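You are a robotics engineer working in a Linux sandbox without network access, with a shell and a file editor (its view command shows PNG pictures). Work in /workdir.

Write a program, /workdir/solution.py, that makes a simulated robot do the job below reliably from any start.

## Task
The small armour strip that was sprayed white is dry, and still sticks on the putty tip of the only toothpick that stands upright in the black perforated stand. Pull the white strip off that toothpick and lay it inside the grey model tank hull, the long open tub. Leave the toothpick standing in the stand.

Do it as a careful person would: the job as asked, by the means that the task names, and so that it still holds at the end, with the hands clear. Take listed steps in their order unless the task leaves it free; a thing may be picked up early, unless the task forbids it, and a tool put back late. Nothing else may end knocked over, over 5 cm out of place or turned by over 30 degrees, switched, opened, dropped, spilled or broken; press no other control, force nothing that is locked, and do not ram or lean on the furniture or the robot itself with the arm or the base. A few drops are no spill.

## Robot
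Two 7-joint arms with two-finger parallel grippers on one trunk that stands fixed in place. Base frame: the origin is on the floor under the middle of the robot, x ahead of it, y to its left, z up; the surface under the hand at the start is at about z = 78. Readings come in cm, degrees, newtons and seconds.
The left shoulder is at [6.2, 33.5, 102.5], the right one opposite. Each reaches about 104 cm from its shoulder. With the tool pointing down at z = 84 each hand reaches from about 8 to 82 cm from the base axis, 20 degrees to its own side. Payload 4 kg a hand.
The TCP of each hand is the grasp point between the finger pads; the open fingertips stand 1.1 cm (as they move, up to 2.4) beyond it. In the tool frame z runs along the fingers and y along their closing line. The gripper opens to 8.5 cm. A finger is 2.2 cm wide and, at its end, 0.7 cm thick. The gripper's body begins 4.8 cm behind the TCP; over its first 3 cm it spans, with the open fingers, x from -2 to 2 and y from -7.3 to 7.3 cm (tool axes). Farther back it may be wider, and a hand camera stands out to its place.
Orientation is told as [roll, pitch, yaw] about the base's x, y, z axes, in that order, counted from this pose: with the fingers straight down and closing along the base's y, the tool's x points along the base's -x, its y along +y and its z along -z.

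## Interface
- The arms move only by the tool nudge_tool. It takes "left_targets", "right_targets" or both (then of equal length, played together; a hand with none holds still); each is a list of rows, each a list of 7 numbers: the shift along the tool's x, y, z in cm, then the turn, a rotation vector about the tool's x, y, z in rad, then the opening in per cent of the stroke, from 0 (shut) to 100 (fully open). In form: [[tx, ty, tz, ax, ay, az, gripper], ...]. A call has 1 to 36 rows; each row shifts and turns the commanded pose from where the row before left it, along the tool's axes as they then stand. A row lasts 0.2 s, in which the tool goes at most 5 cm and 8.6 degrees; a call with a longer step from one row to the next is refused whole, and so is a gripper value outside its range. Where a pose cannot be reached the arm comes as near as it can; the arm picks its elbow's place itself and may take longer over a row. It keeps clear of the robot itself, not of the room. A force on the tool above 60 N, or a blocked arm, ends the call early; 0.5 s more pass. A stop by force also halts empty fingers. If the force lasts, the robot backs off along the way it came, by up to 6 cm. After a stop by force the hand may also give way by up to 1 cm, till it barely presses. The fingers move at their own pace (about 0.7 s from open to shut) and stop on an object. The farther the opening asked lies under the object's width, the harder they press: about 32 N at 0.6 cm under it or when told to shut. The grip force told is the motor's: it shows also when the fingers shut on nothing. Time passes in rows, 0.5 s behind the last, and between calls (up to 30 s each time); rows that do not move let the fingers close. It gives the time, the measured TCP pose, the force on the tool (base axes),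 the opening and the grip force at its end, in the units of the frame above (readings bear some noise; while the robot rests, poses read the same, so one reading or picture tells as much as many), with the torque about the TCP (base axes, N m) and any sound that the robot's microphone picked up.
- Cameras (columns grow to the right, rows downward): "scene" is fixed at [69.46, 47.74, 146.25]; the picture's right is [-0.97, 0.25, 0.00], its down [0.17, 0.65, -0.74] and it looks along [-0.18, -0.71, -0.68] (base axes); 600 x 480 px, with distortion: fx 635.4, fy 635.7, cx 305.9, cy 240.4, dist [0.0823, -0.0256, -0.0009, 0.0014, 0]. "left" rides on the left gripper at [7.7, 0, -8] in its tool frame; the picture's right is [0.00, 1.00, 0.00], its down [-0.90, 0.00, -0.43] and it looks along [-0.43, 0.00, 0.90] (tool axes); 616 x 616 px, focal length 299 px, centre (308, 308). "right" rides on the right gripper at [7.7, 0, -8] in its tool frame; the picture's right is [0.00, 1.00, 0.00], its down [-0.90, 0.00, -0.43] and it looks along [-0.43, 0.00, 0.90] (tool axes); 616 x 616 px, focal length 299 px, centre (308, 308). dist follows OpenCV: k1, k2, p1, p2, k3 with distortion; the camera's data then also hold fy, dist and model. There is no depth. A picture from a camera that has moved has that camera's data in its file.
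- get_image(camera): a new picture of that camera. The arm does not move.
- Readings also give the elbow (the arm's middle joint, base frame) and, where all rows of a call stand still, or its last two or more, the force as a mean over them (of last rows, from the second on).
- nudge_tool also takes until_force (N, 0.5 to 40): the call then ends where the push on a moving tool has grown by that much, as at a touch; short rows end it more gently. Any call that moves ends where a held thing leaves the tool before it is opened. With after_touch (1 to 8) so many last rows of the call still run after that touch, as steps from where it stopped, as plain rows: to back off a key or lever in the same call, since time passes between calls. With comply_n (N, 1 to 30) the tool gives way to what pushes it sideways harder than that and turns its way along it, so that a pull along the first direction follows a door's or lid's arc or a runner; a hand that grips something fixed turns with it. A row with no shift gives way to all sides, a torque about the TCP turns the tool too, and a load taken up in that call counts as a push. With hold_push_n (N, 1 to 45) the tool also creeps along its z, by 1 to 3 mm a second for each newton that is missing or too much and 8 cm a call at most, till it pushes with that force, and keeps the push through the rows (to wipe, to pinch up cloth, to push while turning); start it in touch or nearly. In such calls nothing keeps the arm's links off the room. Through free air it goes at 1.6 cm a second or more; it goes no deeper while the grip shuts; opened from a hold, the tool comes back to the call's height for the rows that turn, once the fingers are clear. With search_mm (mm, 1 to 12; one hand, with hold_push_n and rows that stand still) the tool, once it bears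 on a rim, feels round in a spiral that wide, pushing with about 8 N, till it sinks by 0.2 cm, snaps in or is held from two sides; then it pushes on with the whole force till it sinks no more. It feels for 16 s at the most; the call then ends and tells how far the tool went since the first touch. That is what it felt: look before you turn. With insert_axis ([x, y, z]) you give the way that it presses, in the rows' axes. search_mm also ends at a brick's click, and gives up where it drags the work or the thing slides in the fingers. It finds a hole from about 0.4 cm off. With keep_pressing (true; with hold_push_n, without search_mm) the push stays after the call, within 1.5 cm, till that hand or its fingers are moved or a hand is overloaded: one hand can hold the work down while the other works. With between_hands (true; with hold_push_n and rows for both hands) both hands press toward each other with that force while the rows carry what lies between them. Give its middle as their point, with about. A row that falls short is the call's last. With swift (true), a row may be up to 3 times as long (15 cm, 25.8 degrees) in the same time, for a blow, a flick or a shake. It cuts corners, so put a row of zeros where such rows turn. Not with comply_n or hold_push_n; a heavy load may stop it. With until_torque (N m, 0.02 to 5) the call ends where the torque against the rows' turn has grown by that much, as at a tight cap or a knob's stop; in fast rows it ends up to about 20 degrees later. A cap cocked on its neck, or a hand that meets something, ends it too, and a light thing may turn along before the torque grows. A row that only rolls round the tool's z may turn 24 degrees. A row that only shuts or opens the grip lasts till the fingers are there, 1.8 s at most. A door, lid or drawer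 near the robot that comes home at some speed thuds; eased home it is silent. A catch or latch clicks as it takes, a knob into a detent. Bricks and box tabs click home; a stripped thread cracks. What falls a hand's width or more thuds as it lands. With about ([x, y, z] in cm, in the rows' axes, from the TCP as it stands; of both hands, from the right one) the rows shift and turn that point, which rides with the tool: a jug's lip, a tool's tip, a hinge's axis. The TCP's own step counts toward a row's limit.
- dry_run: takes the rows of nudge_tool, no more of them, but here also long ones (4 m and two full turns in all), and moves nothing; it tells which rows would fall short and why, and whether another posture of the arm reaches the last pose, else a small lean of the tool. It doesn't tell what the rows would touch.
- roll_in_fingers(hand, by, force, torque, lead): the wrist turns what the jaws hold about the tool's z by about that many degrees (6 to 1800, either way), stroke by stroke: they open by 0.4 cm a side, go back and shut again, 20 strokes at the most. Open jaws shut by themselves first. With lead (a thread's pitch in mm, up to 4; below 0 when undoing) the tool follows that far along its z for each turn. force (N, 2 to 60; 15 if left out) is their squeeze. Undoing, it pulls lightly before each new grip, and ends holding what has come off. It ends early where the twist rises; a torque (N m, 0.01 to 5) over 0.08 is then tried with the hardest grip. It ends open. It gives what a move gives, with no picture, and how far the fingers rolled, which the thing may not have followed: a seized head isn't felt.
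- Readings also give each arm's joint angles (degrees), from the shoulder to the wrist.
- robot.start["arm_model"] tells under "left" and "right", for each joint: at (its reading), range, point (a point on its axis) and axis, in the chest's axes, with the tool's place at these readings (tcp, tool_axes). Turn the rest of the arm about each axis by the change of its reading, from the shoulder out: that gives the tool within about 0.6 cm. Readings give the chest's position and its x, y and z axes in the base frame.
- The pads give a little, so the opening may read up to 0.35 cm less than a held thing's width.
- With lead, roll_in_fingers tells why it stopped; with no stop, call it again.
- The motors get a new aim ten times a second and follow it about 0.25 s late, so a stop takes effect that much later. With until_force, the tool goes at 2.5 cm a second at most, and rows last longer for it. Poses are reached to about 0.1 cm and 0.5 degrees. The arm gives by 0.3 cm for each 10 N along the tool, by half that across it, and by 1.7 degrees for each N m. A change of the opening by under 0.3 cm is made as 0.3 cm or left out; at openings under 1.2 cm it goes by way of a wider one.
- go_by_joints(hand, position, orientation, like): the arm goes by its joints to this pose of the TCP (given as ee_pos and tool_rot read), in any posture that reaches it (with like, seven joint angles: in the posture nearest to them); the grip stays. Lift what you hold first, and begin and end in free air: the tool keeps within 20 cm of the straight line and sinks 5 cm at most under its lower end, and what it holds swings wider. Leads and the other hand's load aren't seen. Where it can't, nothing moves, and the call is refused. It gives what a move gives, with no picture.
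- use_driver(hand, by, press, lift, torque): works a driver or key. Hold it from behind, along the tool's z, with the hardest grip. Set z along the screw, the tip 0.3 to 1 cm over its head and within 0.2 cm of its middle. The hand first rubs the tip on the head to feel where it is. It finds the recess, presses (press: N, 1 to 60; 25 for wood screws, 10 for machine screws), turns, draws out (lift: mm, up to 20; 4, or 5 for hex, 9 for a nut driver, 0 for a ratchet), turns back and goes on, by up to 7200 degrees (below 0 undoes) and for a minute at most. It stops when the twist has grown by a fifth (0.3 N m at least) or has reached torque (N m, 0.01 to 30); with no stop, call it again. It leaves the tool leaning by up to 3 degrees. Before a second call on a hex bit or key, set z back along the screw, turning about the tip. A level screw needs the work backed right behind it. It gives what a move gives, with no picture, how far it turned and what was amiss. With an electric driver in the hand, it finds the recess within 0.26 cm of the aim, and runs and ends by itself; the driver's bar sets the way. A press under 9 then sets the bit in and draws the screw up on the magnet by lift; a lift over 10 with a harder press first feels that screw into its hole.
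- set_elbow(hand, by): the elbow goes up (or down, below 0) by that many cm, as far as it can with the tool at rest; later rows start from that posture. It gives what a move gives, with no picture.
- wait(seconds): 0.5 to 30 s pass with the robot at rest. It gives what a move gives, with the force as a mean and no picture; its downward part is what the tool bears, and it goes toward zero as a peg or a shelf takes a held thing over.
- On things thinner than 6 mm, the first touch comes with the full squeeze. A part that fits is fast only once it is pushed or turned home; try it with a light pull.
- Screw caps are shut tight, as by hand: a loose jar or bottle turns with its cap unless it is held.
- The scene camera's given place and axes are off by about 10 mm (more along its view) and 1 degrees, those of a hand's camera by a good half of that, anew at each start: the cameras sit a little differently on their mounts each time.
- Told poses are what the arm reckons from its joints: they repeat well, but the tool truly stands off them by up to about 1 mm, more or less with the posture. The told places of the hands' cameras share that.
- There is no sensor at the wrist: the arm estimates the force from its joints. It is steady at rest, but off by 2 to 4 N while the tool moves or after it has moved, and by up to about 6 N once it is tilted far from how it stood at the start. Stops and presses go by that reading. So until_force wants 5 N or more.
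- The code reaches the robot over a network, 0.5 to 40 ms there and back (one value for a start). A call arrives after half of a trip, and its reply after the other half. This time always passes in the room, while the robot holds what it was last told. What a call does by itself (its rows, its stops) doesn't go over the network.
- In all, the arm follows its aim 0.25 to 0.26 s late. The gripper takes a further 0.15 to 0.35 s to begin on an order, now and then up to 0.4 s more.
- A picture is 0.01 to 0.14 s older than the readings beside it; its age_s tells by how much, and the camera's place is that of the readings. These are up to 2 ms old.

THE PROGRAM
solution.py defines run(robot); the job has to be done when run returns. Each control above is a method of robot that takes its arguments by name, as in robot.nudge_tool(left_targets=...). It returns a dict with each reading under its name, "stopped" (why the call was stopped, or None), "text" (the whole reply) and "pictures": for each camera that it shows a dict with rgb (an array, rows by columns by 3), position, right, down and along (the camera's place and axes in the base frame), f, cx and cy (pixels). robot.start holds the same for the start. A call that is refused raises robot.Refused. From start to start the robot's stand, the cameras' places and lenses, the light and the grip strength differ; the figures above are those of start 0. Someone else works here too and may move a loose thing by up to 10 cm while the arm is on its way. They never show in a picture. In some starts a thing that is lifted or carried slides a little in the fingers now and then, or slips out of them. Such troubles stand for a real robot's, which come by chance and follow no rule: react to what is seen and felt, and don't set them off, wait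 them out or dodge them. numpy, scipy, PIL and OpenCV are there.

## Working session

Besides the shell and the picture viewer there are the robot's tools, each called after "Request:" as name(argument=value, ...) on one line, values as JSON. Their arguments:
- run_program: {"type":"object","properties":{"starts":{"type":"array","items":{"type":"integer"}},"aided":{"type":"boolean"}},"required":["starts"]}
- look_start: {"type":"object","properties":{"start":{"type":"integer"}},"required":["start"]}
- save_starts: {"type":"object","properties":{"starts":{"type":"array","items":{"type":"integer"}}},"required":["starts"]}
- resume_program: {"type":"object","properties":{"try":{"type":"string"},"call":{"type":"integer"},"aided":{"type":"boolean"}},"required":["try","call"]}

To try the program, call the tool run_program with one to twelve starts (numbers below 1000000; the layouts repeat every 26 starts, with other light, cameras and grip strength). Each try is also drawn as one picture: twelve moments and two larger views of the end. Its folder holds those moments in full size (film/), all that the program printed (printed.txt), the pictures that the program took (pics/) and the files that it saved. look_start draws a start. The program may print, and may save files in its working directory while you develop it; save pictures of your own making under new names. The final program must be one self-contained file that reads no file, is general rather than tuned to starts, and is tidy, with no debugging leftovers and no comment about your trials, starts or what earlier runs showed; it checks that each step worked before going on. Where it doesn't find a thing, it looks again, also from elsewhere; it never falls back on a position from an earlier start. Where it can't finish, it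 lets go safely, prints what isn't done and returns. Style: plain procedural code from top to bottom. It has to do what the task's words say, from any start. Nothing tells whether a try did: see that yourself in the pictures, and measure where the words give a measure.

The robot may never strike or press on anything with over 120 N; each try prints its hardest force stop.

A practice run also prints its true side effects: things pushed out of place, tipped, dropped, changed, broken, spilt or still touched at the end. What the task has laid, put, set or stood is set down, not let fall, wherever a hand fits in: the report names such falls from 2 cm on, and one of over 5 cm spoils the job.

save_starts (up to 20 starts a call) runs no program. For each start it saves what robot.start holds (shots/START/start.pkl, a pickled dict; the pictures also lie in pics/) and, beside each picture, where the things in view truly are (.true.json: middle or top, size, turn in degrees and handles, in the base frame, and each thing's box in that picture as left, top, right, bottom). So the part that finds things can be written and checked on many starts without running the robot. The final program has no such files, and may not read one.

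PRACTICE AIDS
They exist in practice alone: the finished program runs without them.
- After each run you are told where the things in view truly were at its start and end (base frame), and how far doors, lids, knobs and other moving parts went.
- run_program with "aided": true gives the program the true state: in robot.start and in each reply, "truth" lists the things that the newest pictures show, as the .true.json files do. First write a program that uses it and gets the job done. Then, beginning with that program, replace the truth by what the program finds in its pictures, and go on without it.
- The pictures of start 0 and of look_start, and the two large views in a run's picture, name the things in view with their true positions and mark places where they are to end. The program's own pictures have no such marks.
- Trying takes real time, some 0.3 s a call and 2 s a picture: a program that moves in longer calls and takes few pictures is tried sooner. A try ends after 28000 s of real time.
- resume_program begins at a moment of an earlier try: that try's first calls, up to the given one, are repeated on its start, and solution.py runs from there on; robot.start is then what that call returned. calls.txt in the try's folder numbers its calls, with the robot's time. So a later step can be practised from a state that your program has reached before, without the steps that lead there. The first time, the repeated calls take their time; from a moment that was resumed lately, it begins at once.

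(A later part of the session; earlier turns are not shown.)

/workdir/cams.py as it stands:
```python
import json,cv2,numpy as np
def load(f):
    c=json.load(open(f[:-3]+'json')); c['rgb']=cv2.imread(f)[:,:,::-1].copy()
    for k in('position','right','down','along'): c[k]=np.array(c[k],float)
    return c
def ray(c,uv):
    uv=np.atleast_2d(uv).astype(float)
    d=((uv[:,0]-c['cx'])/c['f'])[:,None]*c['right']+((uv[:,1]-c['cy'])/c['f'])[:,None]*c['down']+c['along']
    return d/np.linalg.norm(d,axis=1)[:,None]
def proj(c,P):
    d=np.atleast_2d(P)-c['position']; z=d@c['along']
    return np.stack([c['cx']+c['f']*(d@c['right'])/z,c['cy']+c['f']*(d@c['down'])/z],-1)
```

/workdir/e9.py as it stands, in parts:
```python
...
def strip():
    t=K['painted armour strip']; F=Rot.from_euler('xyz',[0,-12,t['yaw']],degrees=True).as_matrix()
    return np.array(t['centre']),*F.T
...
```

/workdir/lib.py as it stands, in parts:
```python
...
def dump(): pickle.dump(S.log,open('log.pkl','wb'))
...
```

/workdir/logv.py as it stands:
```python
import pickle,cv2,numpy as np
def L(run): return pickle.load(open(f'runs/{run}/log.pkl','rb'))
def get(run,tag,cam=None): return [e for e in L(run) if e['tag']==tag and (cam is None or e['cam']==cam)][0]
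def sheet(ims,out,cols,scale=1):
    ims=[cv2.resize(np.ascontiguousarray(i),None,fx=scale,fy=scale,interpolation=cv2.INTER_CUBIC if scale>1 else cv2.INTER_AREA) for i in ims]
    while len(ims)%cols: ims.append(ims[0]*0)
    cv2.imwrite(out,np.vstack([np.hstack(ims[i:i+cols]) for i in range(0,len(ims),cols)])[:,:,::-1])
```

View /workdir/m1.png

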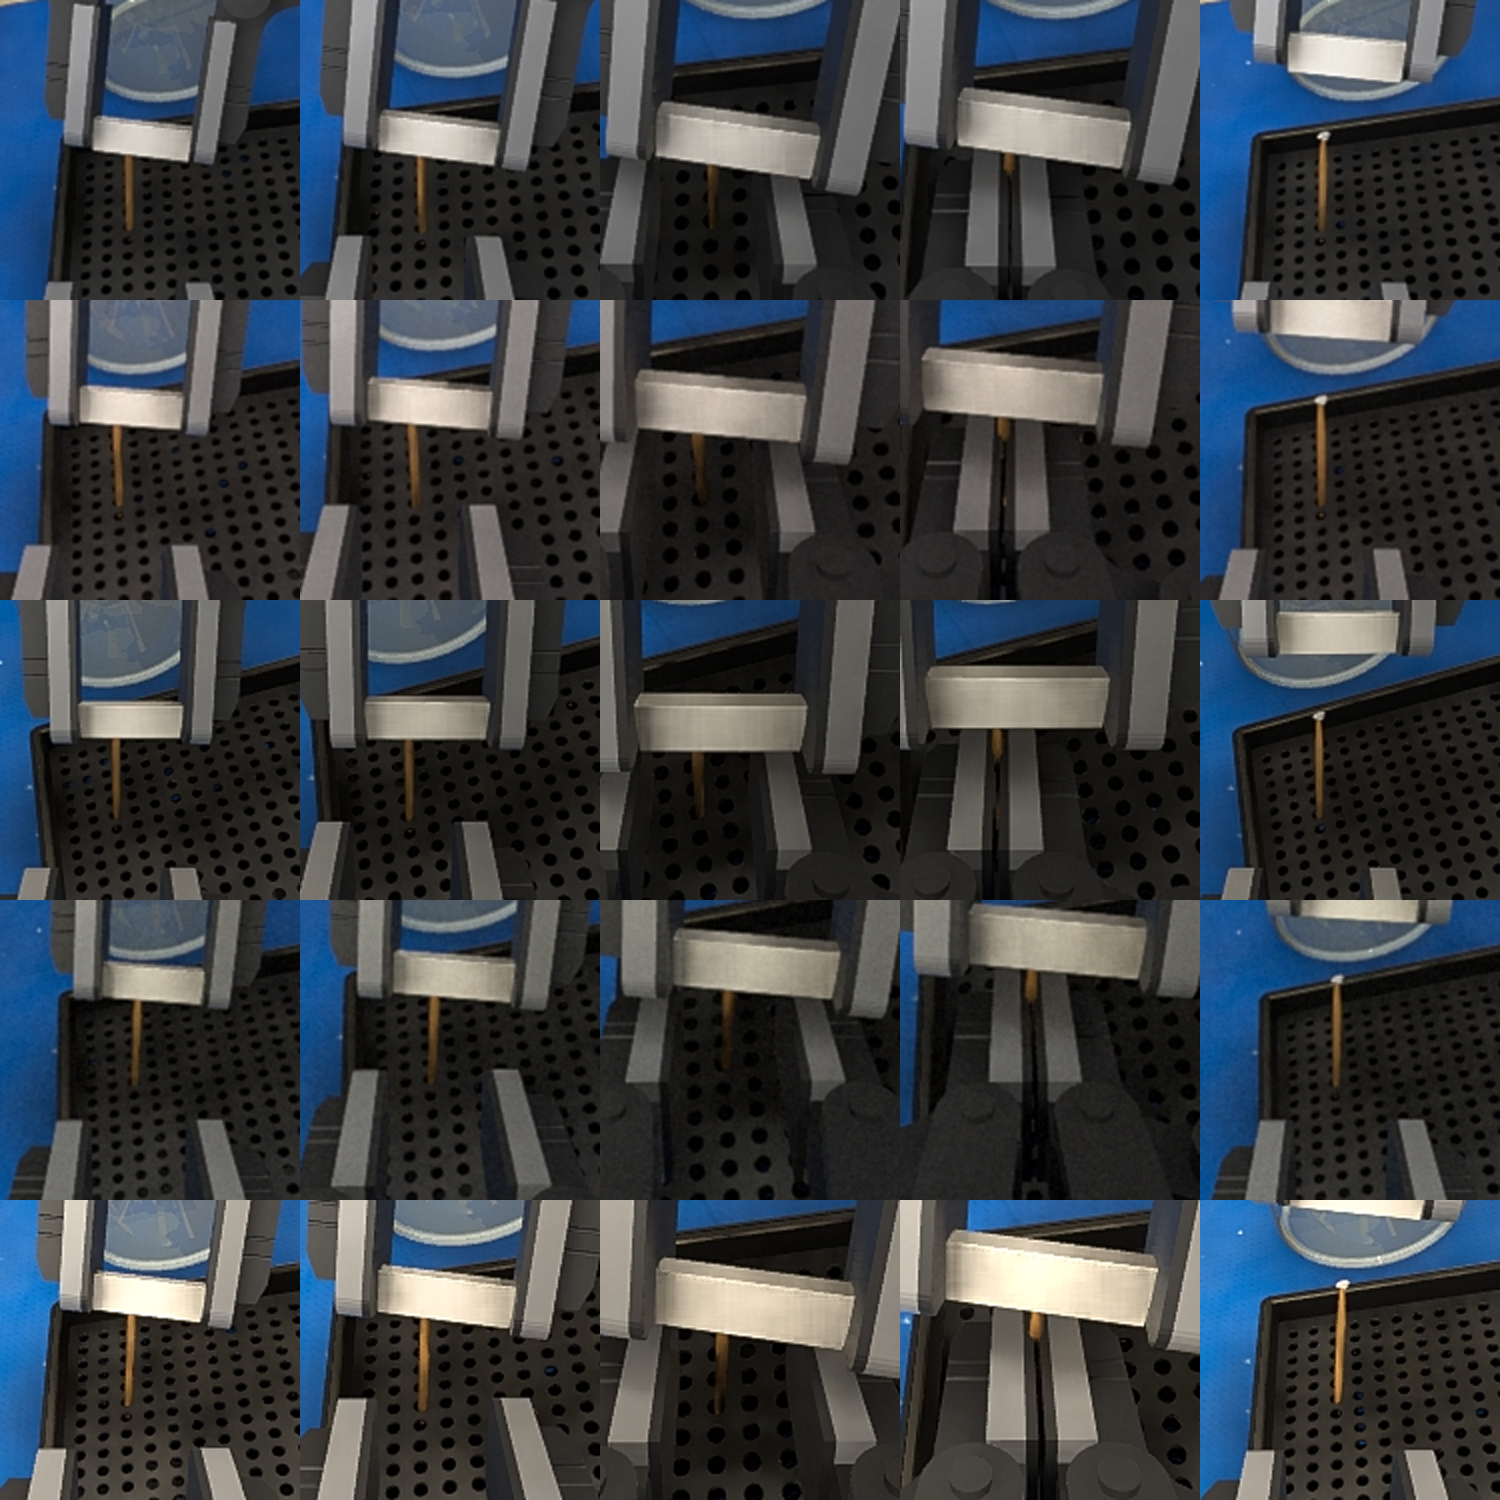

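```bash
cd /workdir && cat > t1.py <<'E'
from logv import *
from cams import *
from lib import *
ims=[]
for run in ['012_start0','012_start1','013_start5','013_start7','013_start8','013_start9']:
  l=L(run)
  for tag,cam in [('lookout','left'),('lane','right'),('over','right'),('end','right')]:
    e=[e for e in l if e['tag']==tag and e['cam']==cam][0]; c=e['pic']
    ims.append(c['rgb'][170:470,:])
sheet(ims,'m1.png',4,0.62)
E
python3 t1.py
```

```text
(no output)
```

View /workdir/m1.png

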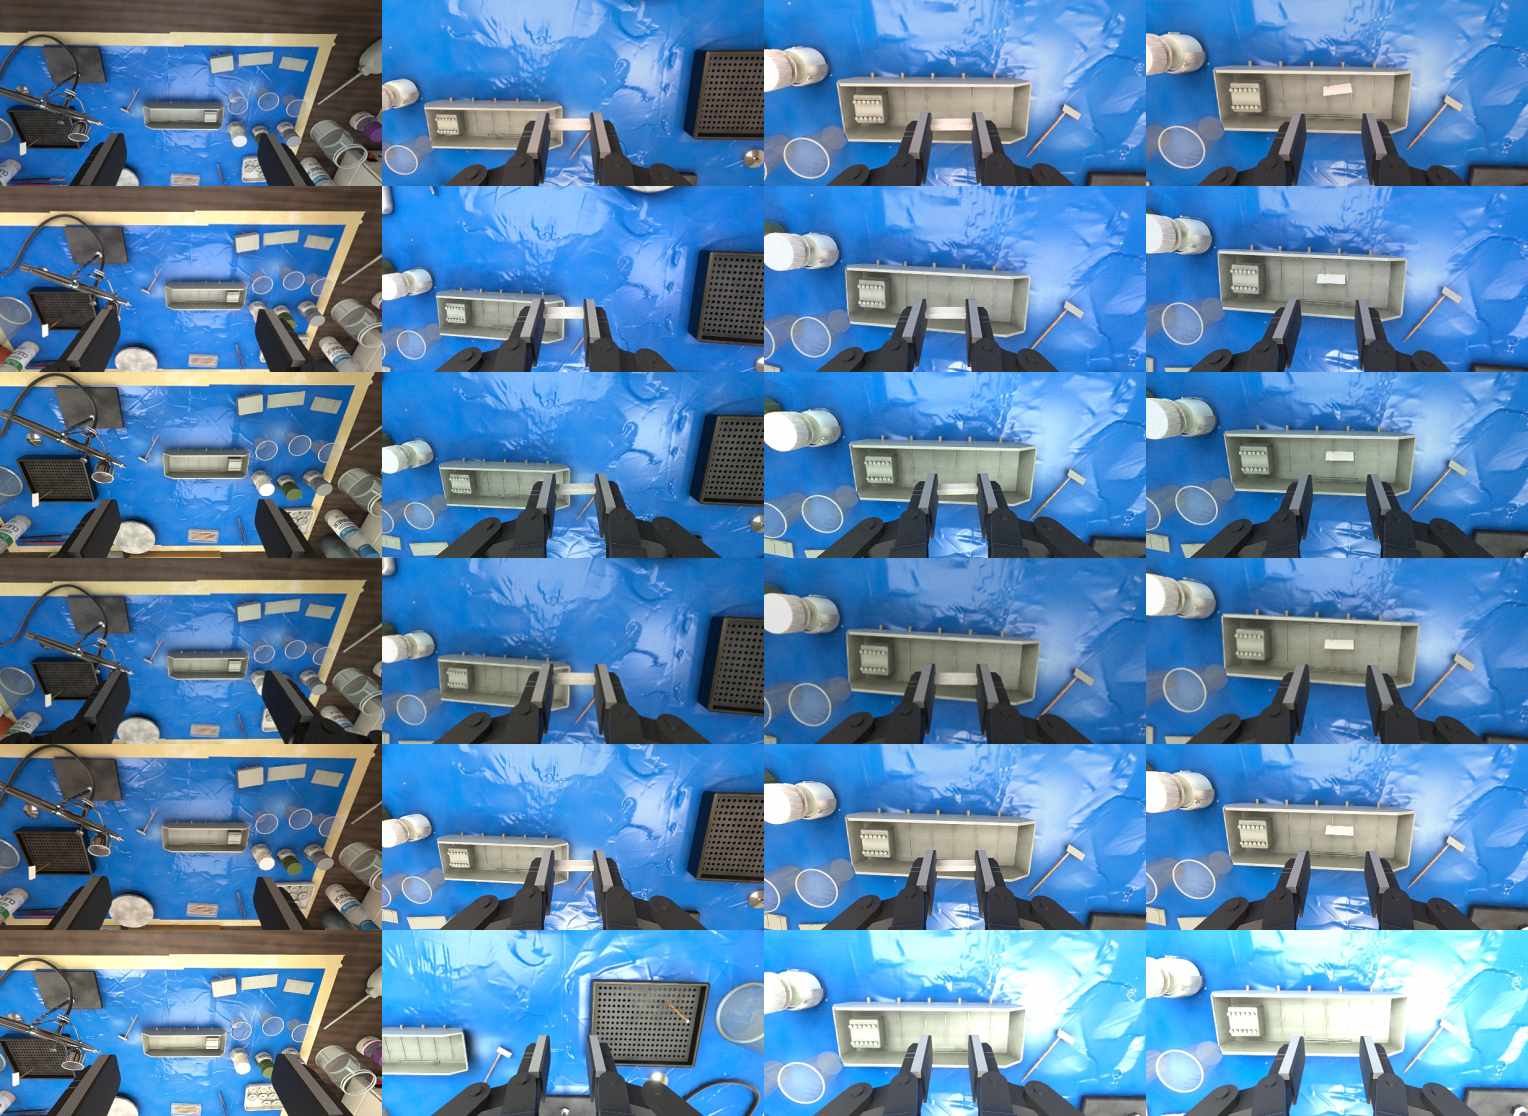

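```bash
cd /workdir && cat > p1_geo.py <<'E'
import itertools

import cv2
import numpy as np
from scipy.ndimage import map_coordinates
from scipy.optimize import least_squares
from scipy.spatial.transform import Rotation

# Lengths are in cm and angles in degrees, in the base frame unless said otherwise.
UP = np.array([0.0, 0.0, 1.0])
TABLE = 78.0
SHOULDER = {"left": np.array([6.2, 33.5, 102.5]), "right": np.array([6.2, -33.5, 102.5])}
WRIST_BEHIND_TCP = 31.0
WRIST_REACH = 71.0
STROKE = 8.5

STRIP_LENGTH = 2.8
HULL_LENGTH, HULL_WIDTH, HULL_HEIGHT = 17.6, 4.8, 3.0
STAND_HEIGHT = 1.6

# Edges of an open finger pad in the tool frame, y counted from the pad's inner face:
# start, end, a direction towards the brighter side, number of sample points.
PAD_EDGES = [
    ((1.1, 0.175, -2.43), (1.1, 0.175, 0.6), (0, 1, 0), 12),
    ((1.1, 0.69, -2.43), (1.1, 0.69, -0.5), (0, -1, 0), 8),
    ((1.1, 0.3, -2.63), (1.1, 0.57, -2.63), (0, 0, 1), 5),
    ((1.1, 0.03, 0.8), (1.1, 0.14, 0.8), (0, 0, 1), 3),
    ((0.7, 0.01, 1.09), (-0.8, 0.01, 1.09), (0, 0, 1), 10),
    ((-1.07, 0.01, 0.3), (-1.07, 0.01, -1.6), (-1, 0, 0), 8),
]


class Unfinished(Exception):
    """Raised with the reason why the job cannot go on."""


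# ---------------------------------------------------------------- geometry

def unit(vector):
    return np.asarray(vector, float) / np.linalg.norm(vector)


def turn(axis, degrees):
    return Rotation.from_rotvec(unit(axis) * np.radians(degrees)).as_matrix()


def tool_axes(roll=0.0, pitch=0.0, yaw=0.0):
    """The tool's axes, as columns, for an orientation as the robot tells it."""
    return Rotation.from_euler("xyz", [roll, pitch, yaw], degrees=True).as_matrix() @ np.diag([-1.0, 1.0, -1.0])


def frame(z, x):
    """Axes with this z, and with an x as near to the given one as can be."""
    z = unit(z)
    x = unit(x - z * (x @ z))
    return np.column_stack([x, np.cross(z, x), z])


def in_reach(hand, position, axes):
    return np.linalg.norm(position - WRIST_BEHIND_TCP * axes[:, 2] - SHOULDER[hand]) < WRIST_REACH


def leaned(hand, position, axes):
    """The axes, leaned towards the shoulder just as far as the reach demands."""
    hinge = np.cross(UP, SHOULDER[hand] - position)
    for angle in range(0, 60, 2):
        if in_reach(hand, position, turn(hinge, angle) @ axes):
            break
    return turn(hinge, angle) @ axes


def fingertip(gap):
    """How far the fingertips stand beyond the TCP at this opening."""
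    return np.interp(gap, [0.0, 2.8, 4.5, 6.5, STROKE], [2.4, 2.35, 2.17, 1.75, 1.1])

E
cat > p2_see.py <<'E'

# ---------------------------------------------------------------- cameras

def project(view, points):
    local = (np.asarray(points, float) - view["eye"]) @ view["axes"]
    return local[..., :2] / np.maximum(local[..., 2:], 1e-3) * view["f"] + view["centre"]


def ray(view, pixel):
    return unit(view["axes"] @ np.append((pixel - view["centre"]) / view["f"], 1.0))


def at_height(view, pixel, z):
    direction = ray(view, pixel)
    return view["eye"] + direction * (z - view["eye"][2]) / direction[2]


def sample(image, pixels):
    return map_coordinates(image, [pixels[..., 1], pixels[..., 0]], order=1, mode="nearest")


def mounted(view, mount):
    """The view with its camera placed by a mount, which is a place and axes in the tool frame."""
    position, axes = view["tool"]
    return dict(view, eye=position + axes @ mount[0], axes=axes @ mount[1])


def fit_mount(views):
    """Find the camera's true mount from the open finger pads; None if they don't fit.

    The pictures are averaged, which keeps the pads sharp and fades what lies behind them.
    """
    first = views[0]
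    position, axes = first["tool"]
    told_eye, told_axes = axes.T @ (first["eye"] - position), axes.T @ first["axes"]

    def camera(change):
        return dict(first, eye=told_eye + change[:3], axes=told_axes @ Rotation.from_rotvec(change[3:]).as_matrix())

    points, normals = [], []
    for side, (start, end, brighter, count) in itertools.product((-1, 1), PAD_EDGES):
        edge = (np.linspace(start, end, count) + [0, first["gap"] / 2, 0]) * [1, side, 1]
        a, b, c = project(camera(np.zeros(6)), [edge[0], edge[-1], edge[0] + np.multiply(brighter, [0.1, 0.1 * side, 0.1])])
        normal = unit([b[1] - a[1], a[0] - b[0]])
        points.extend(edge)
        normals.extend([normal * np.sign(normal @ (c - a))] * count)
    points, normals = np.array(points), np.array(normals)

    log_grey = np.mean([np.log(view["rgb"] + 12.0).mean(2) for view in views], 0)
    soft = cv2.GaussianBlur(log_grey, (0, 0), 1.2)
    across, along = np.arange(-1.3, 1.31, 0.1), np.arange(-2.0, 2.01, 0.1)
    shifts = np.stack(np.meshgrid(across, across, along), -1).reshape(-1, 1, 3)
    pixels = project(camera(np.zeros(6)), points - shifts)
    contrast = sample(soft, pixels + 2 * normals) - sample(soft, pixels - 2 * normals)
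    change = np.append(shifts[np.clip(contrast, -0.3, 0.6).mean(1).argmax(), 0], np.zeros(3))

    sharp = cv2.GaussianBlur(np.exp(log_grey), (0, 0), 0.7)
    for width in (3.0, 2.0):
        offsets = np.arange(-width, width + 0.01, 0.1)[:, None, None]
        pixels = project(camera(change), points) + offsets * normals
        steepest = (sample(sharp, pixels + 0.8 * normals) - sample(sharp, pixels - 0.8 * normals)).argmax(0)
        found = pixels[steepest, np.arange(len(points))]

        def misses(trial):
            return ((project(camera(trial), points) - found) * normals).sum(1)

        change = least_squares(lambda trial: np.r_[misses(trial) / 0.3, trial[:3] / 0.5, trial[3:] / 0.006],
                               change, loss="soft_l1").x
    if np.percentile(abs(misses(change)), 80) > 0.8:
        return None
    return camera(change)["eye"], camera(change)["axes"]


def clear_of_hand(view):
    """A mask of the pixels that the hand's own fingers and body don't cover."""
    position, axes = view["tool"]
    half, tip = view["gap"] / 2, fingertip(view["gap"])
    mask = np.ones(view["rgb"].shape[:2], np.uint8)
    boxes = [(2.2, -7.3, 7.3, -7.5, -5.5)]
    for side in (-1, 1):
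        boxes.append((1.2, side * (half - 0.1), side * (half + 1.3), tip - 4.5, tip + 0.1))
        boxes.append((2.0, side * (half - 0.1), side * (half + 3.0), -7.5, tip - 3.6))
        boxes.append((1.5, side * (half + 1.0), side * 7.3, -7.5, tip - 5.0))
    for x, y0, y1, z0, z1 in boxes:
        corners = np.array(list(itertools.product((-x, x), (y0, y1), (z0, z1))))
        cv2.fillConvexPoly(mask, cv2.convexHull(project(view, position + corners @ axes.T).astype(np.int32)), 0)
    return mask


# ---------------------------------------------------------------- finding things

def white_blobs(view):
    """The outlines of all small, oblong, white patches that stand out from their surroundings."""
    rgb = cv2.GaussianBlur(view["rgb"].astype(np.float32), (0, 0), 0.6)
    white = rgb.min(2)
    blobs = []
    for level in range(50, 250, 10):
        for contour in cv2.findContours((white > level).astype(np.uint8), cv2.RETR_LIST, cv2.CHAIN_APPROX_NONE)[0]:
            if not 20 < len(contour) < 300 or cv2.contourArea(contour, True) > 0:
                continue
            middle, sides, _ = cv2.minAreaRect(contour)
            short, long = np.sort(sides) + 1
            if not 1.4 < long / short < 8 or cv2.contourArea(contour) < 0.68 * sides[0] * sides[1]:
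                continue
            outline = contour[:, 0].astype(float)
            outward = (outline - middle) / np.maximum(np.linalg.norm(outline - middle, axis=1, keepdims=True), 1e-6)
            inner = (outline + 2 * np.array(middle)) / 3
            inside, around = np.median(sample(white, inner)), np.median(sample(white, outline + 6 * outward))
            if inside < 1.15 * around + 10 or inside < 0.7 * np.median(sample(rgb.max(2), inner)):
                continue
            off_middle = abs((level - around) / (inside - around) - 0.45)
            if off_middle < 0.3:
                blobs.append(dict(outline=outline, middle=np.array(middle), length=long, off_middle=off_middle))
    kept = []
    for blob in sorted(blobs, key=lambda blob: blob["off_middle"]):
        if all(np.linalg.norm(blob["middle"] - other["middle"]) > 0.25 * blob["length"] for other in kept):
            kept.append(blob)
    return kept


def blob_near(view, point, tolerance):
    """The white blob of the strip's size that is seen nearest to a point, or None."""
    scale = view["f"] / ((point - view["eye"]) @ view["axes"][:, 2])
    pixel = project(view, point)
    near = [blob for blob in white_blobs(view) if np.linalg.norm(blob["middle"] - pixel) < tolerance * scale
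            and 0.55 < blob["length"] / scale / STRIP_LENGTH < 1.5]
    return min(near, key=lambda blob: np.linalg.norm(blob["middle"] - pixel), default=None)


def meeting_point(sightings):
    """The point nearest to the sight lines of some (view, blob) pairs, and its greatest distance from them."""
    across = [np.eye(3) - np.outer(*[ray(view, blob["middle"])] * 2) for view, blob in sightings]
    eyes = [view["eye"] for view, _ in sightings]
    point = np.linalg.lstsq(sum(across), sum(a @ eye for a, eye in zip(across, eyes)), rcond=None)[0]
    return point, max(np.linalg.norm(a @ (point - eye)) for a, eye in zip(across, eyes))


def fit_strip(sightings):
    """Fit a short bar to the outlines in two or more (view, blob) pairs."""
    angles = np.linspace(0, 2 * np.pi, 24, endpoint=False)
    circle = np.column_stack([np.cos(angles), np.sin(angles)])
    extents = [(blob["outline"] @ circle.T).max(0) + 0.4 for _, blob in sightings]

    def misses(bar):
        section = bar[6] * circle @ frame(bar[3:6], UP)[:, :2].T
        corners = bar[:3] + np.vstack([section + bar[3:6], section - bar[3:6]])
        return np.concatenate([((project(view, corners) @ circle.T).max(0) - extent)
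                               * np.linalg.norm(bar[:3] - view["eye"]) / view["f"]
                               for (view, _), extent in zip(sightings, extents)])

    centre = meeting_point(sightings)[0]
    view, blob = sightings[0]
    lengthwise = np.linalg.svd(blob["outline"] - blob["middle"], full_matrices=False)[2][0]
    half = unit(at_height(view, blob["middle"] + lengthwise, centre[2]) - at_height(view, blob["middle"], centre[2]))
    bar = least_squares(misses, np.r_[centre, half * STRIP_LENGTH / 2, 0.4]).x
    return dict(centre=bar[:3], axis=unit(bar[3:6]), length=2 * np.linalg.norm(bar[3:6]), width=2 * abs(bar[6]),
                misfit=np.sqrt(np.mean(misses(bar) ** 2)))


def is_strip(bar):
    return abs(bar["length"] - STRIP_LENGTH) < 0.5 and 0.4 < bar["width"] < 1.2 and bar["misfit"] < 0.15


def white_bars(views):
    """All white things of the strip's shape that two of the views agree on, the best fit first."""
    blobs = [white_blobs(view) for view in views]
    bars = []
    for i, j in itertools.combinations(range(len(views)), 2):
        if np.linalg.norm(views[i]["eye"] - views[j]["eye"]) < 6:
            continue
        for one, other in itertools.product(blobs[i], blobs[j]):
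            sightings = [(views[i], one), (views[j], other)]
            point, miss = meeting_point(sightings)
            if miss > 0.25 or not TABLE - 1.5 < point[2] < TABLE + 12:
                continue
            if all(1.5 < blob["length"] * ((point - view["eye"]) @ view["axes"][:, 2]) / view["f"] < 5 for view, blob in sightings):
                bars.append(fit_strip(sightings))
    return sorted(filter(is_strip, bars), key=lambda bar: bar["misfit"])


def is_over_stand(views, point):
    """Whether some view shows a dark, colourless surface under the point."""
    spots = np.array([[x, y, 0] for x in np.linspace(-2, 2, 9) for y in np.linspace(-2, 2, 9)])
    for view in views:
        pixels = project(view, spots + [point[0], point[1], TABLE + STAND_HEIGHT])
        colours = np.array([sample(view["rgb"][..., channel].astype(np.float32), pixels) for channel in range(3)])
        dark = (colours.max(0) < 170) & (colours.max(0) - colours.min(0) < 0.3 * colours.max(0) + 8)
        if np.mean(dark & (sample(clear_of_hand(view), pixels) > 0)) > 0.6:
            return True
    return False


def toothpick_plane(view, top, foot, slack):
    """The normal of the plane through the camera and a thin brown line near top-foot; None if there is none."""
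    rgb = cv2.GaussianBlur(view["rgb"].astype(np.float32), (0, 0), 1.2)
    brown = np.clip((rgb[..., 0] - rgb[..., 2]) / (rgb[..., 0] + rgb[..., 2] + 20), 0, None)
    a, b = project(view, [top, foot])
    across = unit([b[1] - a[1], a[0] - b[0]])
    scale = view["f"] / ((top - view["eye"]) @ view["axes"][:, 2])
    shifts = np.arange(-slack * scale, slack * scale, 0.5)
    shift_a, shift_b = (grid.reshape(-1, 1, 1) for grid in np.meshgrid(shifts, shifts))
    share = np.linspace(0, 1, 25)[:, None]
    pixels = (a + shift_a * across) * (1 - share) + (b + shift_b * across) * share
    beside = (0.15 * scale + 2.5) * across
    ridge = sample(brown, pixels) - np.maximum(sample(brown, pixels + beside), sample(brown, pixels - beside))
    score = np.clip(ridge, 0, None).mean(1)
    if score.max() < 0.04:
        return None
    line = pixels[score.argmax()]
    return unit(np.cross(ray(view, line[0]), ray(view, line[-1])))


def fit_toothpick(views, strip):
    """The toothpick under the strip, from two views: its point nearest the strip's middle, and its upward direction."""
    centre = strip["centre"]
    up = unit(UP - strip["axis"] * strip["axis"][2])
    foot = centre - up * (centre[2] - TABLE - STAND_HEIGHT) / up[2]
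    normals = [toothpick_plane(view, centre - up, foot, 1.8) for view in views]
    if any(normal is None for normal in normals):
        return None
    direction = unit(np.cross(*normals))
    direction *= np.sign(direction[2])
    top = np.linalg.solve([*normals, direction], [*(n @ view["eye"] for n, view in zip(normals, views)), direction @ centre])
    if direction[2] < np.cos(np.radians(30)) or np.linalg.norm(top - centre) > STRIP_LENGTH / 2:
        return None
    return dict(top=top, up=direction)


def find_hull(views, around=None):
    """The hull's middle and lengthwise direction, as a grey rectangle in a top view of the table; or None."""
    step, middle = 0.2, np.array([60.0, 0.0]) if around is None else around[:2]
    offsets = np.arange(-(60 if around is None else 24), (60 if around is None else 24), step)
    x, y = np.meshgrid(offsets + middle[0], offsets + middle[1])
    points = np.stack([x, y, np.full_like(x, TABLE + HULL_HEIGHT / 2)], -1)
    total, count = np.zeros(x.shape, np.float32), np.zeros(x.shape, np.float32)
    for view in views:
        rgb = cv2.GaussianBlur(view["rgb"].astype(np.float32), (0, 0), 0.7)
        grey = np.clip((rgb.min(2) / (rgb.max(2) + 1) - 0.62) / 0.08, -1, 1) * np.clip(rgb.max(2) / 30 - 1, 0, 1)
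        pixels = project(view, points).astype(np.float32)
        seen = cv2.remap(clear_of_hand(view), pixels, None, cv2.INTER_NEAREST)
        total += seen * cv2.remap(grey, pixels, None, cv2.INTER_LINEAR)
        count += seen
    grey = total / np.maximum(count, 1)

    def match(angle):
        matrix = cv2.getRotationMatrix2D((len(offsets) / 2, len(offsets) / 2), angle, 1)
        turned = cv2.warpAffine(grey, matrix, grey.shape)
        sums = []
        for border in (0.0, 2.0, 5.0):
            size = [int((side + border) / step) | 1 for side in (HULL_LENGTH, HULL_WIDTH)]
            sums.append((cv2.boxFilter(turned, -1, size, normalize=False), size[0] * size[1]))
        inside = sums[0][0] / sums[0][1]
        outside = (sums[2][0] - sums[0][0]) / (sums[2][1] - sums[0][1])
        _, score, _, spot = cv2.minMaxLoc(inside - outside)
        return score, angle, cv2.invertAffineTransform(matrix) @ [*spot, 1]

    _, angle, _ = max((match(angle) for angle in range(0, 180, 6)), key=lambda result: result[0])
    score, angle, spot = max((match(angle + change) for change in np.arange(-4, 4.1, 0.5)), key=lambda result: result[0])
    return dict(centre=np.append(middle + offsets[0] + spot * step, TABLE), axis=turn(UP, angle)[:, 0], score=score)
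E
cat > off.py <<'E'
import pickle,time
exec(open('p1_geo.py').read()+open('p2_see.py').read())
from logv import *
np.set_printoptions(precision=2,suppress=True,linewidth=200)
RUNS=['012_start%d'%i for i in range(3)]+['013_start%d'%i for i in range(3,11)]
def mk(e):
    c=e['pic']
    return dict(rgb=c['rgb'],f=c['f'],centre=np.array([c['cx'],c['cy']])-.5,eye=np.array(c['position'],float),axes=np.column_stack([c['right'],c['down'],c['along']]),tool=e['pose'],gap=e['gap'],tag=e['tag'],cam=e['cam'],truth=e['truth'])
def views(run):
    V=[mk(e) for e in L(run)]; M={}
    for h in('left','right'): M[h]=fit_mount([v for v in V if v['cam']==h and v['gap']>8.3][:3])
    return {(v['tag'],v['cam'][0]):mounted(v,M[v['cam']]) for v in V},M
def T(v,name): return [t for t in v['truth'] if t['name']==name]
E
cat > t1.py <<'E'
from off import *
cal=pickle.load(open('cal.pkl','rb')); E=[]; A={}
for run in RUNS:
    t0=time.process_time(); V,M=views(run); t1=time.process_time(); A[run]=V
    tr=T(V['view0','r'],'painted armour strip')[0]; c=np.array(tr['centre'])
    lk=[V[t,'r'] for t in('start','lookout','lookout2')]
    bars=white_bars(lk); t2=time.process_time()
    print(run,[np.round(M[h][0]-[7.7,0,-8]-cal[run,h][:3],2) for h in M],round(t1-t0,1),round(t2-t1,1),[(b['centre']-c,round(b['length'],1),round(b['misfit'],2),is_over_stand(lk,b['centre'])) for b in bars])
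    cv=[V['view0','r'],V['view1','r']]
    s=fit_strip([(v,blob_near(v,c,1.5)) for v in cv]); s3=fit_strip([(v,blob_near(v,c,1.5)) for v in cv+[V['pre','r']]])
    def ang(a): a=a*np.sign(a[0]); return np.degrees([np.arctan2(a[1],a[0]),np.arcsin(a[2])])
    p=fit_toothpick(cv,s); tp=[t for t in T(V['view0','r'],'toothpick with putty') if t['tilt']<45][0]; d=np.array(tp['centre'])-p['top']; d-=p['up']*(d@p['up'])
    E.append(np.r_[s['centre']-c,ang(s['axis']),s['length'],s['width'],s['misfit']*10,s3['centre']-c,ang(s3['axis']),s3['misfit']*10,-d,p['up']*57.3][:-1])
E=np.array(E); print(E,'\n',E.mean(0),'\n',E.std(0))
pickle.dump(A,open('views.pkl','wb'))
E
python3 t1.py
```

```text
012_start0 [array([-0.02, -0.01, -0.15]), array([-0.01,  0.02, -0.14])] 0.7 3.2 [(array([ 0.36,  0.09, -0.58]), np.float64(2.9), np.float64(0.05), True), (array([ 0.04,  0.06, -0.3 ]), np.float64(2.8), np.float64(0.06), True), (array([ 0.06,  0.07, -0.28]), np.float64(2.8), np.float64(0.06), True)]
012_start1 [array([ 0.  ,  0.02, -0.12]), array([ 0.01, -0.01, -0.14])] 0.6 3.7 [(array([-0.13,  0.  , -0.02]), np.float64(3.0), np.float64(0.05), True), (array([-0.08, -0.  , -0.1 ]), np.float64(2.7), np.float64(0.06), True), (array([-0.05,  0.  , -0.11]), np.float64(2.7), np.float64(0.06), True)]
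012_start2 [array([-0.05,  0.01, -0.18]), array([-0.05, -0.03, -0.18])] 0.6 3.3 [(array([-0.08, -0.05,  0.02]), np.float64(2.8), np.float64(0.05), True), (array([-0.05,  0.01, -0.1 ]), np.float64(2.7), np.float64(0.06), True), (array([-0.06, -0.02, -0.04]), np.float64(2.8), np.float64(0.08), True)]
013_start3 [array([-0.02, -0.04, -0.16]), array([-0.01,  0.01, -0.14])] 0.6 3.5 [(array([-6.09, 20.76, -5.74]), np.float64(2.8), np.float64(0.02), False), (array([-0.03, -0.01, -0.2 ]), np.float64(2.9), np.float64(0.07), True), (array([ 0.22,  0.04, -0.41]), np.float64(2.8), np.float64(0.07), True), (array([-0.15,  0.03,  0.03]), np.float64(2.8), np.float64(0.08), True)]
013_start4 [array([-0.01,  0.03, -0.14]), array([-0.01, -0.01, -0.13])] 0.6 4.0 [(array([-0.13,  0.07,  0.06]), np.float64(2.9), np.float64(0.06), True), (array([-0.16,  0.03,  0.08]), np.float64(2.9), np.float64(0.07), True), (array([ 0.01,  0.08, -0.15]), np.float64(2.9), np.float64(0.07), True)]
013_start5 [array([-0.  ,  0.01, -0.13]), array([-0.  ,  0.02, -0.13])] 0.6 2.8 [(array([ 0.17,  0.02, -0.27]), np.float64(2.9), np.float64(0.06), True), (array([ 0.08, -0.02, -0.12]), np.float64(2.8), np.float64(0.06), True), (array([ 0.04, -0.01, -0.12]), np.float64(2.8), np.float64(0.06), True)]
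013_start6 [array([-0.01, -0.01, -0.14]), array([ 0.01,  0.02, -0.11])] 0.6 3.2 [(array([ 0.24,  0.09, -0.14]), np.float64(2.8), np.float64(0.06), True), (array([-0.02, -0.02,  0.27]), np.float64(3.0), np.float64(0.07), True), (array([ 0.24,  0.07, -0.03]), np.float64(2.7), np.float64(0.11), True)]
013_start7 [array([-0.03,  0.04, -0.16]), array([-0.03,  0.03, -0.16])] 0.6 3.4 [(array([ 0.05, -0.03, -0.17]), np.float64(2.8), np.float64(0.06), True), (array([ 0.1 , -0.03, -0.18]), np.float64(2.7), np.float64(0.07), True), (array([ 0.05, -0.  , -0.14]), np.float64(2.7), np.float64(0.07), True)]
013_start8 [array([ 0.02,  0.02, -0.11]), array([-0.01, -0.02, -0.14])] 0.6 3.5 [(array([-0.09, -0.23,  0.28]), np.float64(2.7), np.float64(0.05), True), (array([ 0.03, -0.13,  0.05]), np.float64(2.7), np.float64(0.06), True), (array([ 0.02, -0.16,  0.1 ]), np.float64(2.8), np.float64(0.07), True)]
013_start9 [array([ 0.01,  0.01, -0.12]), array([-0.03, -0.01, -0.16])] 0.6 2.3 [(array([ 0.36,  0.08, -0.19]), np.float64(3.0), np.float64(0.07), True), (array([-0.04,  0.09,  0.16]), np.float64(2.7), np.float64(0.08), True), (array([ 0.11,  0.02, -0.02]), np.float64(2.6), np.float64(0.11), True)]
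013_start10 [array([ 0.01,  0.  , -0.1 ]), array([-0.01, -0.01, -0.14])] 0.8 4.3 [(array([ 0.04,  0.03, -0.04]), np.float64(2.8), np.float64(0.06), True), (array([ 0.1 , -0.03, -0.02]), np.float64(2.7), np.float64(0.11), True)]
[[ -0.06   0.18  -0.12  -5.81  17.1    2.66   0.97   0.49  -0.06   0.19  -0.1   -9.9   12.38   0.62  -0.17   0.15  -0.04 -11.22   3.76]
 [ -0.09   0.12  -0.03  -5.44  17.74   2.66   0.98   0.47  -0.09   0.09  -0.07  -9.7   12.77   0.62  -0.08   0.06  -0.02 -11.87   4.46]
 [  0.03   0.05  -0.11  -6.01  17.01   2.66   0.98   0.43   0.06   0.05  -0.09 -10.02  11.96   0.61  -0.07   0.01  -0.02 -11.51   4.37]
 [ -0.08   0.07  -0.09  -6.77  16.7    2.66   0.99   0.47  -0.06   0.06  -0.1  -10.26  12.41   0.62  -0.06   0.03  -0.01 -11.68   3.89]
 [ -0.07   0.11  -0.11  -6.31  16.48   2.63   0.99   0.43  -0.06   0.09  -0.13  -9.87  12.47   0.61  -0.06   0.08  -0.02 -11.77   3.9 ]
 [  0.07   0.05  -0.05  -6.92  16.48   2.66   0.98   0.42   0.06   0.04  -0.06 -10.19  12.46   0.65  -0.02  -0.    -0.   -11.58   4.31]
 [  0.05   0.15   0.04  -7.99  14.62   2.62   0.96   0.51   0.06   0.11   0.   -10.05  11.94   0.68   0.     0.1   -0.01 -11.72   4.02]
 [  0.06   0.07  -0.06  -7.23  16.34   2.66   0.99   0.47   0.07   0.08  -0.04  -9.41  13.64   0.61  -0.01   0.03  -0.   -11.36   4.73]
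 [  0.05  -0.01  -0.06  -7.67  15.13   2.64   0.97   0.44   0.08  -0.02  -0.05  -9.76  12.49   0.61  -0.03  -0.08  -0.   -11.36   4.38]
 [  0.1    0.07  -0.04  -5.78  17.93   2.7    0.98   0.64   0.11   0.09  -0.02  -9.77  13.14   0.73   0.01   0.07  -0.   -12.02   4.17]
 [  0.08   0.03  -0.06  -7.73  14.96   2.64   0.97   0.42   0.08   0.02  -0.07  -9.77  12.48   0.57  -0.01  -0.01  -0.   -11.89   5.13]] 
 [  0.01   0.08  -0.06  -6.7   16.41   2.65   0.98   0.47   0.02   0.07  -0.07  -9.88  12.56   0.63  -0.05   0.04  -0.01 -11.63   4.28] 
 [0.07 0.05 0.04 0.84 1.04 0.02 0.01 0.06 0.07 0.05 0.04 0.23 0.46 0.04 0.05 0.06 0.01 0.24 0.39]
```

```bash
cd /workdir && cat > t1.py <<'E'
from off import *
A=pickle.load(open('views.pkl','rb')); E=[]; ims=[]
for run,V in A.items():
    H=T(V['lookout','l'],'model tank hull')[0]; hc=np.array(H['centre']); o=[]; t0=time.process_time()
    for vs,ar in (([('start','l'),('lookout','l')],None),([('lookout','l')],None),([('lane','r')],hc+[3,2,0]),([('over','r')],hc+[3,2,0]),([('lane','r'),('over','r')],hc+[3,2,0])):
        h=find_hull([V[k] for k in vs],ar); o+=[*(h['centre']-hc)[:2],np.degrees(np.arctan2(h['axis'][1],h['axis'][0]))%180-H['yaw']%180,h['score']]
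    tp=np.array([t for t in T(V['view0','r'],'toothpick with putty') if t['tilt']<45][0]['centre']); up=unit([-.2,.07,.98]); o2=[]
    for k in('mid','near','after'):
        v=V[k,'l']; tp=np.array([t for t in T(v,'toothpick with putty') if t['tilt']<45 and t['centre'][1]<-10][0]['centre'])
        n=toothpick_plane(v,tp+up*1.8,tp-up*1.5,0.8); o2.append(9 if n is None else n@(tp-v['eye']))
    print(run[-3:],np.array(o),np.array(o2),round(time.process_time()-t0,1))
for k in (('lookout','l'),('over','r'),('end','r'),('near','l')):
    v=V[k]; ims.append(v['rgb']//2+(clear_of_hand(v)[...,None]==0).astype(np.uint8)*np.array([90,0,0],np.uint8))
sheet(ims,'m1.png',4,0.6); print(H)
E
python3 t1.py
```

```text
rt0 [ 1.46 -0.08 -3.    1.16  0.41 -0.15 -5.5   1.24  0.8   0.2  -0.    1.13  0.6   0.   -0.    1.01  0.6   0.   -0.    1.14] [0.17 0.12 0.17] 0.9
rt1 [  1.6    0.    -0.     1.17  51.8   -8.   -90.     1.19   0.8    0.2   -0.     1.09   0.6    0.    -0.     1.2    0.6    0.    -0.     1.24] [-0.05  0.02 -0.03] 0.8
rt2 [-0.38 -0.23  6.    1.08 -0.38 -0.23  6.    1.12  0.8   0.   -0.    1.16  0.6   0.   -0.    1.01  0.6   0.   -0.    1.15] [-0.02 -0.05  0.02] 0.9
rt3 [ 0.6  -0.08 -8.    1.19  0.45 -0.08 -6.5   1.22  0.8   0.2  -0.    1.13  0.6   0.   -0.    1.18  0.6   0.   -0.    1.22] [ 0.01  0.02 -0.02] 1.0
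rt4 [-0.85 -0.21  1.5   1.14 -0.02 -0.3   7.    1.21  0.8   0.   -0.    1.12  0.6   0.   -0.    1.01  0.6   0.   -0.    1.15] [-0.05 -0.03 -0.07] 0.9
rt5 [ 0.46 -0.25 -5.5   1.22  0.46 -0.25 -5.5   1.29  0.8   0.   -0.    1.17  0.6   0.   -0.    1.12  0.6   0.   -0.    1.21] [0.07 0.06 0.02] 0.9
rt6 [ 31.6   -5.4   -0.     1.13  31.4   -5.4   -0.     1.12  19.22 -21.58   1.5    1.15   0.6    0.2   -0.     0.96  19.22 -21.58   1.5    1.15] [ 0.02  0.   -0.04] 1.0
rt7 [  1.45  -0.24  -1.5    1.16   0.3   -0.34  -7.5    1.22  18.82 -21.59   1.5    1.08   0.6    0.    -0.     1.15   0.6    0.2   -0.     1.21] [ 0.01 -0.03  0.04] 1.0
rt8 [ 0.58 -0.09 -6.5   1.21  0.58 -0.09 -6.5   1.22  1.    0.   -0.    1.13  0.8  -0.2  -0.    1.    0.8   0.   -0.    1.12] [-0.07 -0.07  0.02] 0.9
rt9 [52.65 -9.32 84.    1.1  52.43 -9.33 85.5   1.18 -0.69  0.16 12.5   0.86  0.6   0.2  -0.    0.92  0.04  0.25 -5.    1.13] [-0.05 -0.18 -0.  ] 0.9
t10 [  1.66  -0.05  -1.5    1.13   0.56  -0.18  -9.5    1.16  19.02 -21.72   1.     1.04   0.83  -3.59   4.5    1.03   0.6    0.    -0.     1.12] [0.11 0.07 0.04] 1.0
{'name': 'model tank hull', 'centre': [68.0, 17.4, 79.6], 'size': [17.6, 5.4, 3.0], 'yaw': -90.0, 'tilt': 0, 'foot_top_z': [78.1, 81.1]}
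```

View /workdir/m1.png

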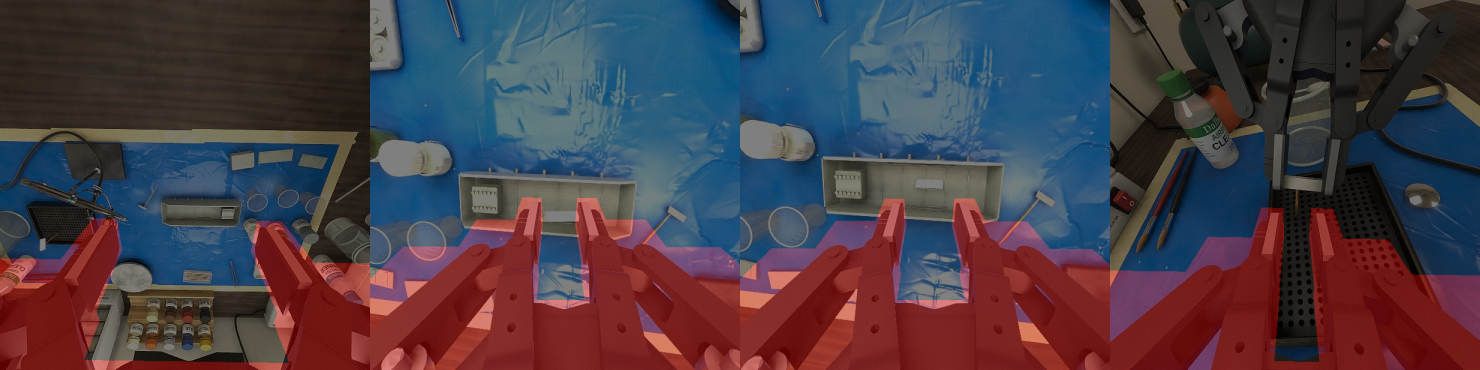

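```bash
cd /workdir && python3 - <<'E'
s=open('p2_see.py').read()
i=s.index('def find_hull')
s=s[:i]+'''def find_hull(views, around, radius):
    """The hull as a grey rectangle within radius of a point: its middle and lengthwise direction; or None.

    Only the tub's own plan is grey both in a top view at the rim's height and in one at the table's.
    """
    step = 0.15
    offsets = np.arange(-radius - HULL_LENGTH / 2, radius + HULL_LENGTH / 2, step)
    x, y = np.meshgrid(around[0] + offsets, around[1] + offsets)
    total, count = np.zeros(x.shape, np.float32), np.zeros(x.shape, np.float32)
    for view in views:
        rgb = cv2.GaussianBlur(view["rgb"].astype(np.float32), (0, 0), 0.7)
        grey = np.clip(np.minimum((rgb.min(2) / (rgb.max(2) + 1) - 0.62) / 0.08, rgb.max(2) / 10 - 4), -1, 1)
        seen, value = 1, 1
        for z in (TABLE + 0.4, TABLE + HULL_HEIGHT):
            pixels = project(view, np.stack([x, y, np.full_like(x, z)], -1)).astype(np.float32)
            seen = seen * cv2.remap(clear_of_hand(view), pixels, None, cv2.INTER_NEAREST)
            value = np.minimum(value, cv2.remap(grey, pixels, None, cv2.INTER_LINEAR))
        total += seen * value
        count += seen
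    layers = np.dstack([total / np.maximum(count, 1), count > 0])

    def match(angle):
        matrix = cv2.getRotationMatrix2D((len(offsets) / 2, len(offsets) / 2), angle, 1)
        turned = cv2.warpAffine(layers, matrix, x.shape)
        inner, outer = ([int((side + border) / step) | 1 for side in (HULL_LENGTH, HULL_WIDTH)] for border in (0, 3))
        inside = cv2.boxFilter(turned, -1, inner, normalize=False)
        ring = cv2.boxFilter(turned, -1, outer, normalize=False) - inside
        scores = (inside[..., 0] / np.maximum(inside[..., 1], 0.7 * np.prod(inner))
                  - ring[..., 0] / np.maximum(ring[..., 1], 0.7 * (np.prod(outer) - np.prod(inner))))
        _, score, _, spot = cv2.minMaxLoc(scores)
        return (score, angle, *cv2.invertAffineTransform(matrix) @ [*spot, 1])

    angle = max(match(angle) for angle in range(0, 180, 5))[1]
    score, angle, *spot = max(match(angle + change) for change in np.arange(-3, 3.1, 0.5))
    return dict(centre=np.append(around[:2] + offsets[0] + np.array(spot) * step, TABLE), axis=turn(UP, angle)[:, 0], score=score)
'''
s=s.replace("boxes.append((1.5, side * (half + 1.0), side * 7.3, -7.5, tip - 5.0))","boxes.append((1.5, side * (half + 1.0), side * (half + 4.5), -7.5, tip - 6.5))").replace("boxes.append((2.0, side * (half - 0.1), side * (half + 3.0), -7.5, tip - 3.6))","boxes.append((1.7, side * (half - 0.1), side * (half + 2.8), -7.5, tip - 3.9))")
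open('p2_see.py','w').write(s)
t=open('t1.py').read()
t=t.replace("h=find_hull([V[k] for k in vs],ar)","h=find_hull([V[k] for k in vs],np.array([60,0.]) if ar is None else ar,40 if ar is None else 13)").replace("np.array(o),np.array(o2)","np.array(o)")
open('t1.py','w').write(t)
E
python3 t1.py
```

```text
rt0 [-0.25 -0.   -0.    1.64 -0.25 -0.   -0.    1.67  0.25 -1.05 -0.    1.56  0.1  -0.75 -0.    1.41  0.1  -0.75 -0.    1.48] 1.6
rt1 [-0.25 -0.2  -0.    1.61 -0.25 -0.2  -0.    1.62  0.25 -1.05 -0.    1.56  0.25 -0.9  -0.    1.57  0.25 -0.9  -0.    1.58] 1.7
rt2 [-0.5  -0.2  -0.    1.48 -0.35 -0.2  -0.    1.43  0.4  -1.05 -0.    1.59  0.25 -0.75 -0.    1.4   0.25 -0.75 -0.    1.51] 1.6
rt3 [-0.25 -0.   -0.    1.64 -0.25 -0.   -0.    1.64  0.25 -0.15 -0.    1.58  0.25 -0.75 -0.    1.55  0.25 -0.75 -0.    1.57] 1.6
rt4 [ 0.05 -0.35 -0.    1.61  0.05 -0.35 -0.    1.62  0.25 -1.05 -0.    1.53  0.25 -0.9  -0.    1.43  0.25 -0.9  -0.    1.49] 1.6
rt5 [-0.2  -0.2  -0.    1.63 -0.2  -0.35 -0.    1.64  0.25 -1.05 -0.    1.62  0.25 -0.75 -0.    1.51  0.25 -0.75 -0.    1.57] 1.5
rt6 [-0.4   0.15 -0.    1.48 -0.4  -0.   -0.    1.5   0.25 -0.9  -0.    1.55  0.25 -0.75 -0.    1.36  0.25 -0.75 -0.    1.46] 1.6
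rt7 [-0.4  -0.5  -0.    1.62 -0.4  -0.5  -0.    1.63  0.4  -0.9  -0.    1.53  0.25 -0.75 -0.    1.56  0.25 -0.75 -0.    1.57] 1.7
rt8 [-0.2  -0.2  -0.    1.57 -0.2  -0.2  -0.    1.57  0.4  -1.05 -0.    1.56  0.4  -0.9  -0.    1.38  0.4  -0.9  -0.    1.48] 1.8
rt9 [-0.1  -0.   -0.    1.54 -0.1  -0.   -0.    1.53 -0.16  0.94  2.    1.27  0.25 -0.75 -0.    1.29  0.25 -0.75 -0.    1.4 ] 1.9
t10 [-0.25 -0.2  -0.    1.58 -0.25 -0.2  -0.    1.59  0.4  -1.05 -0.    1.51  0.4  -0.75 -0.    1.41  0.25 -0.9  -0.    1.48] 1.8
{'name': 'model tank hull', 'centre': [68.0, 17.4, 79.6], 'size': [17.6, 5.4, 3.0], 'yaw': -90.0, 'tilt': 0, 'foot_top_z': [78.1, 81.1]}
```

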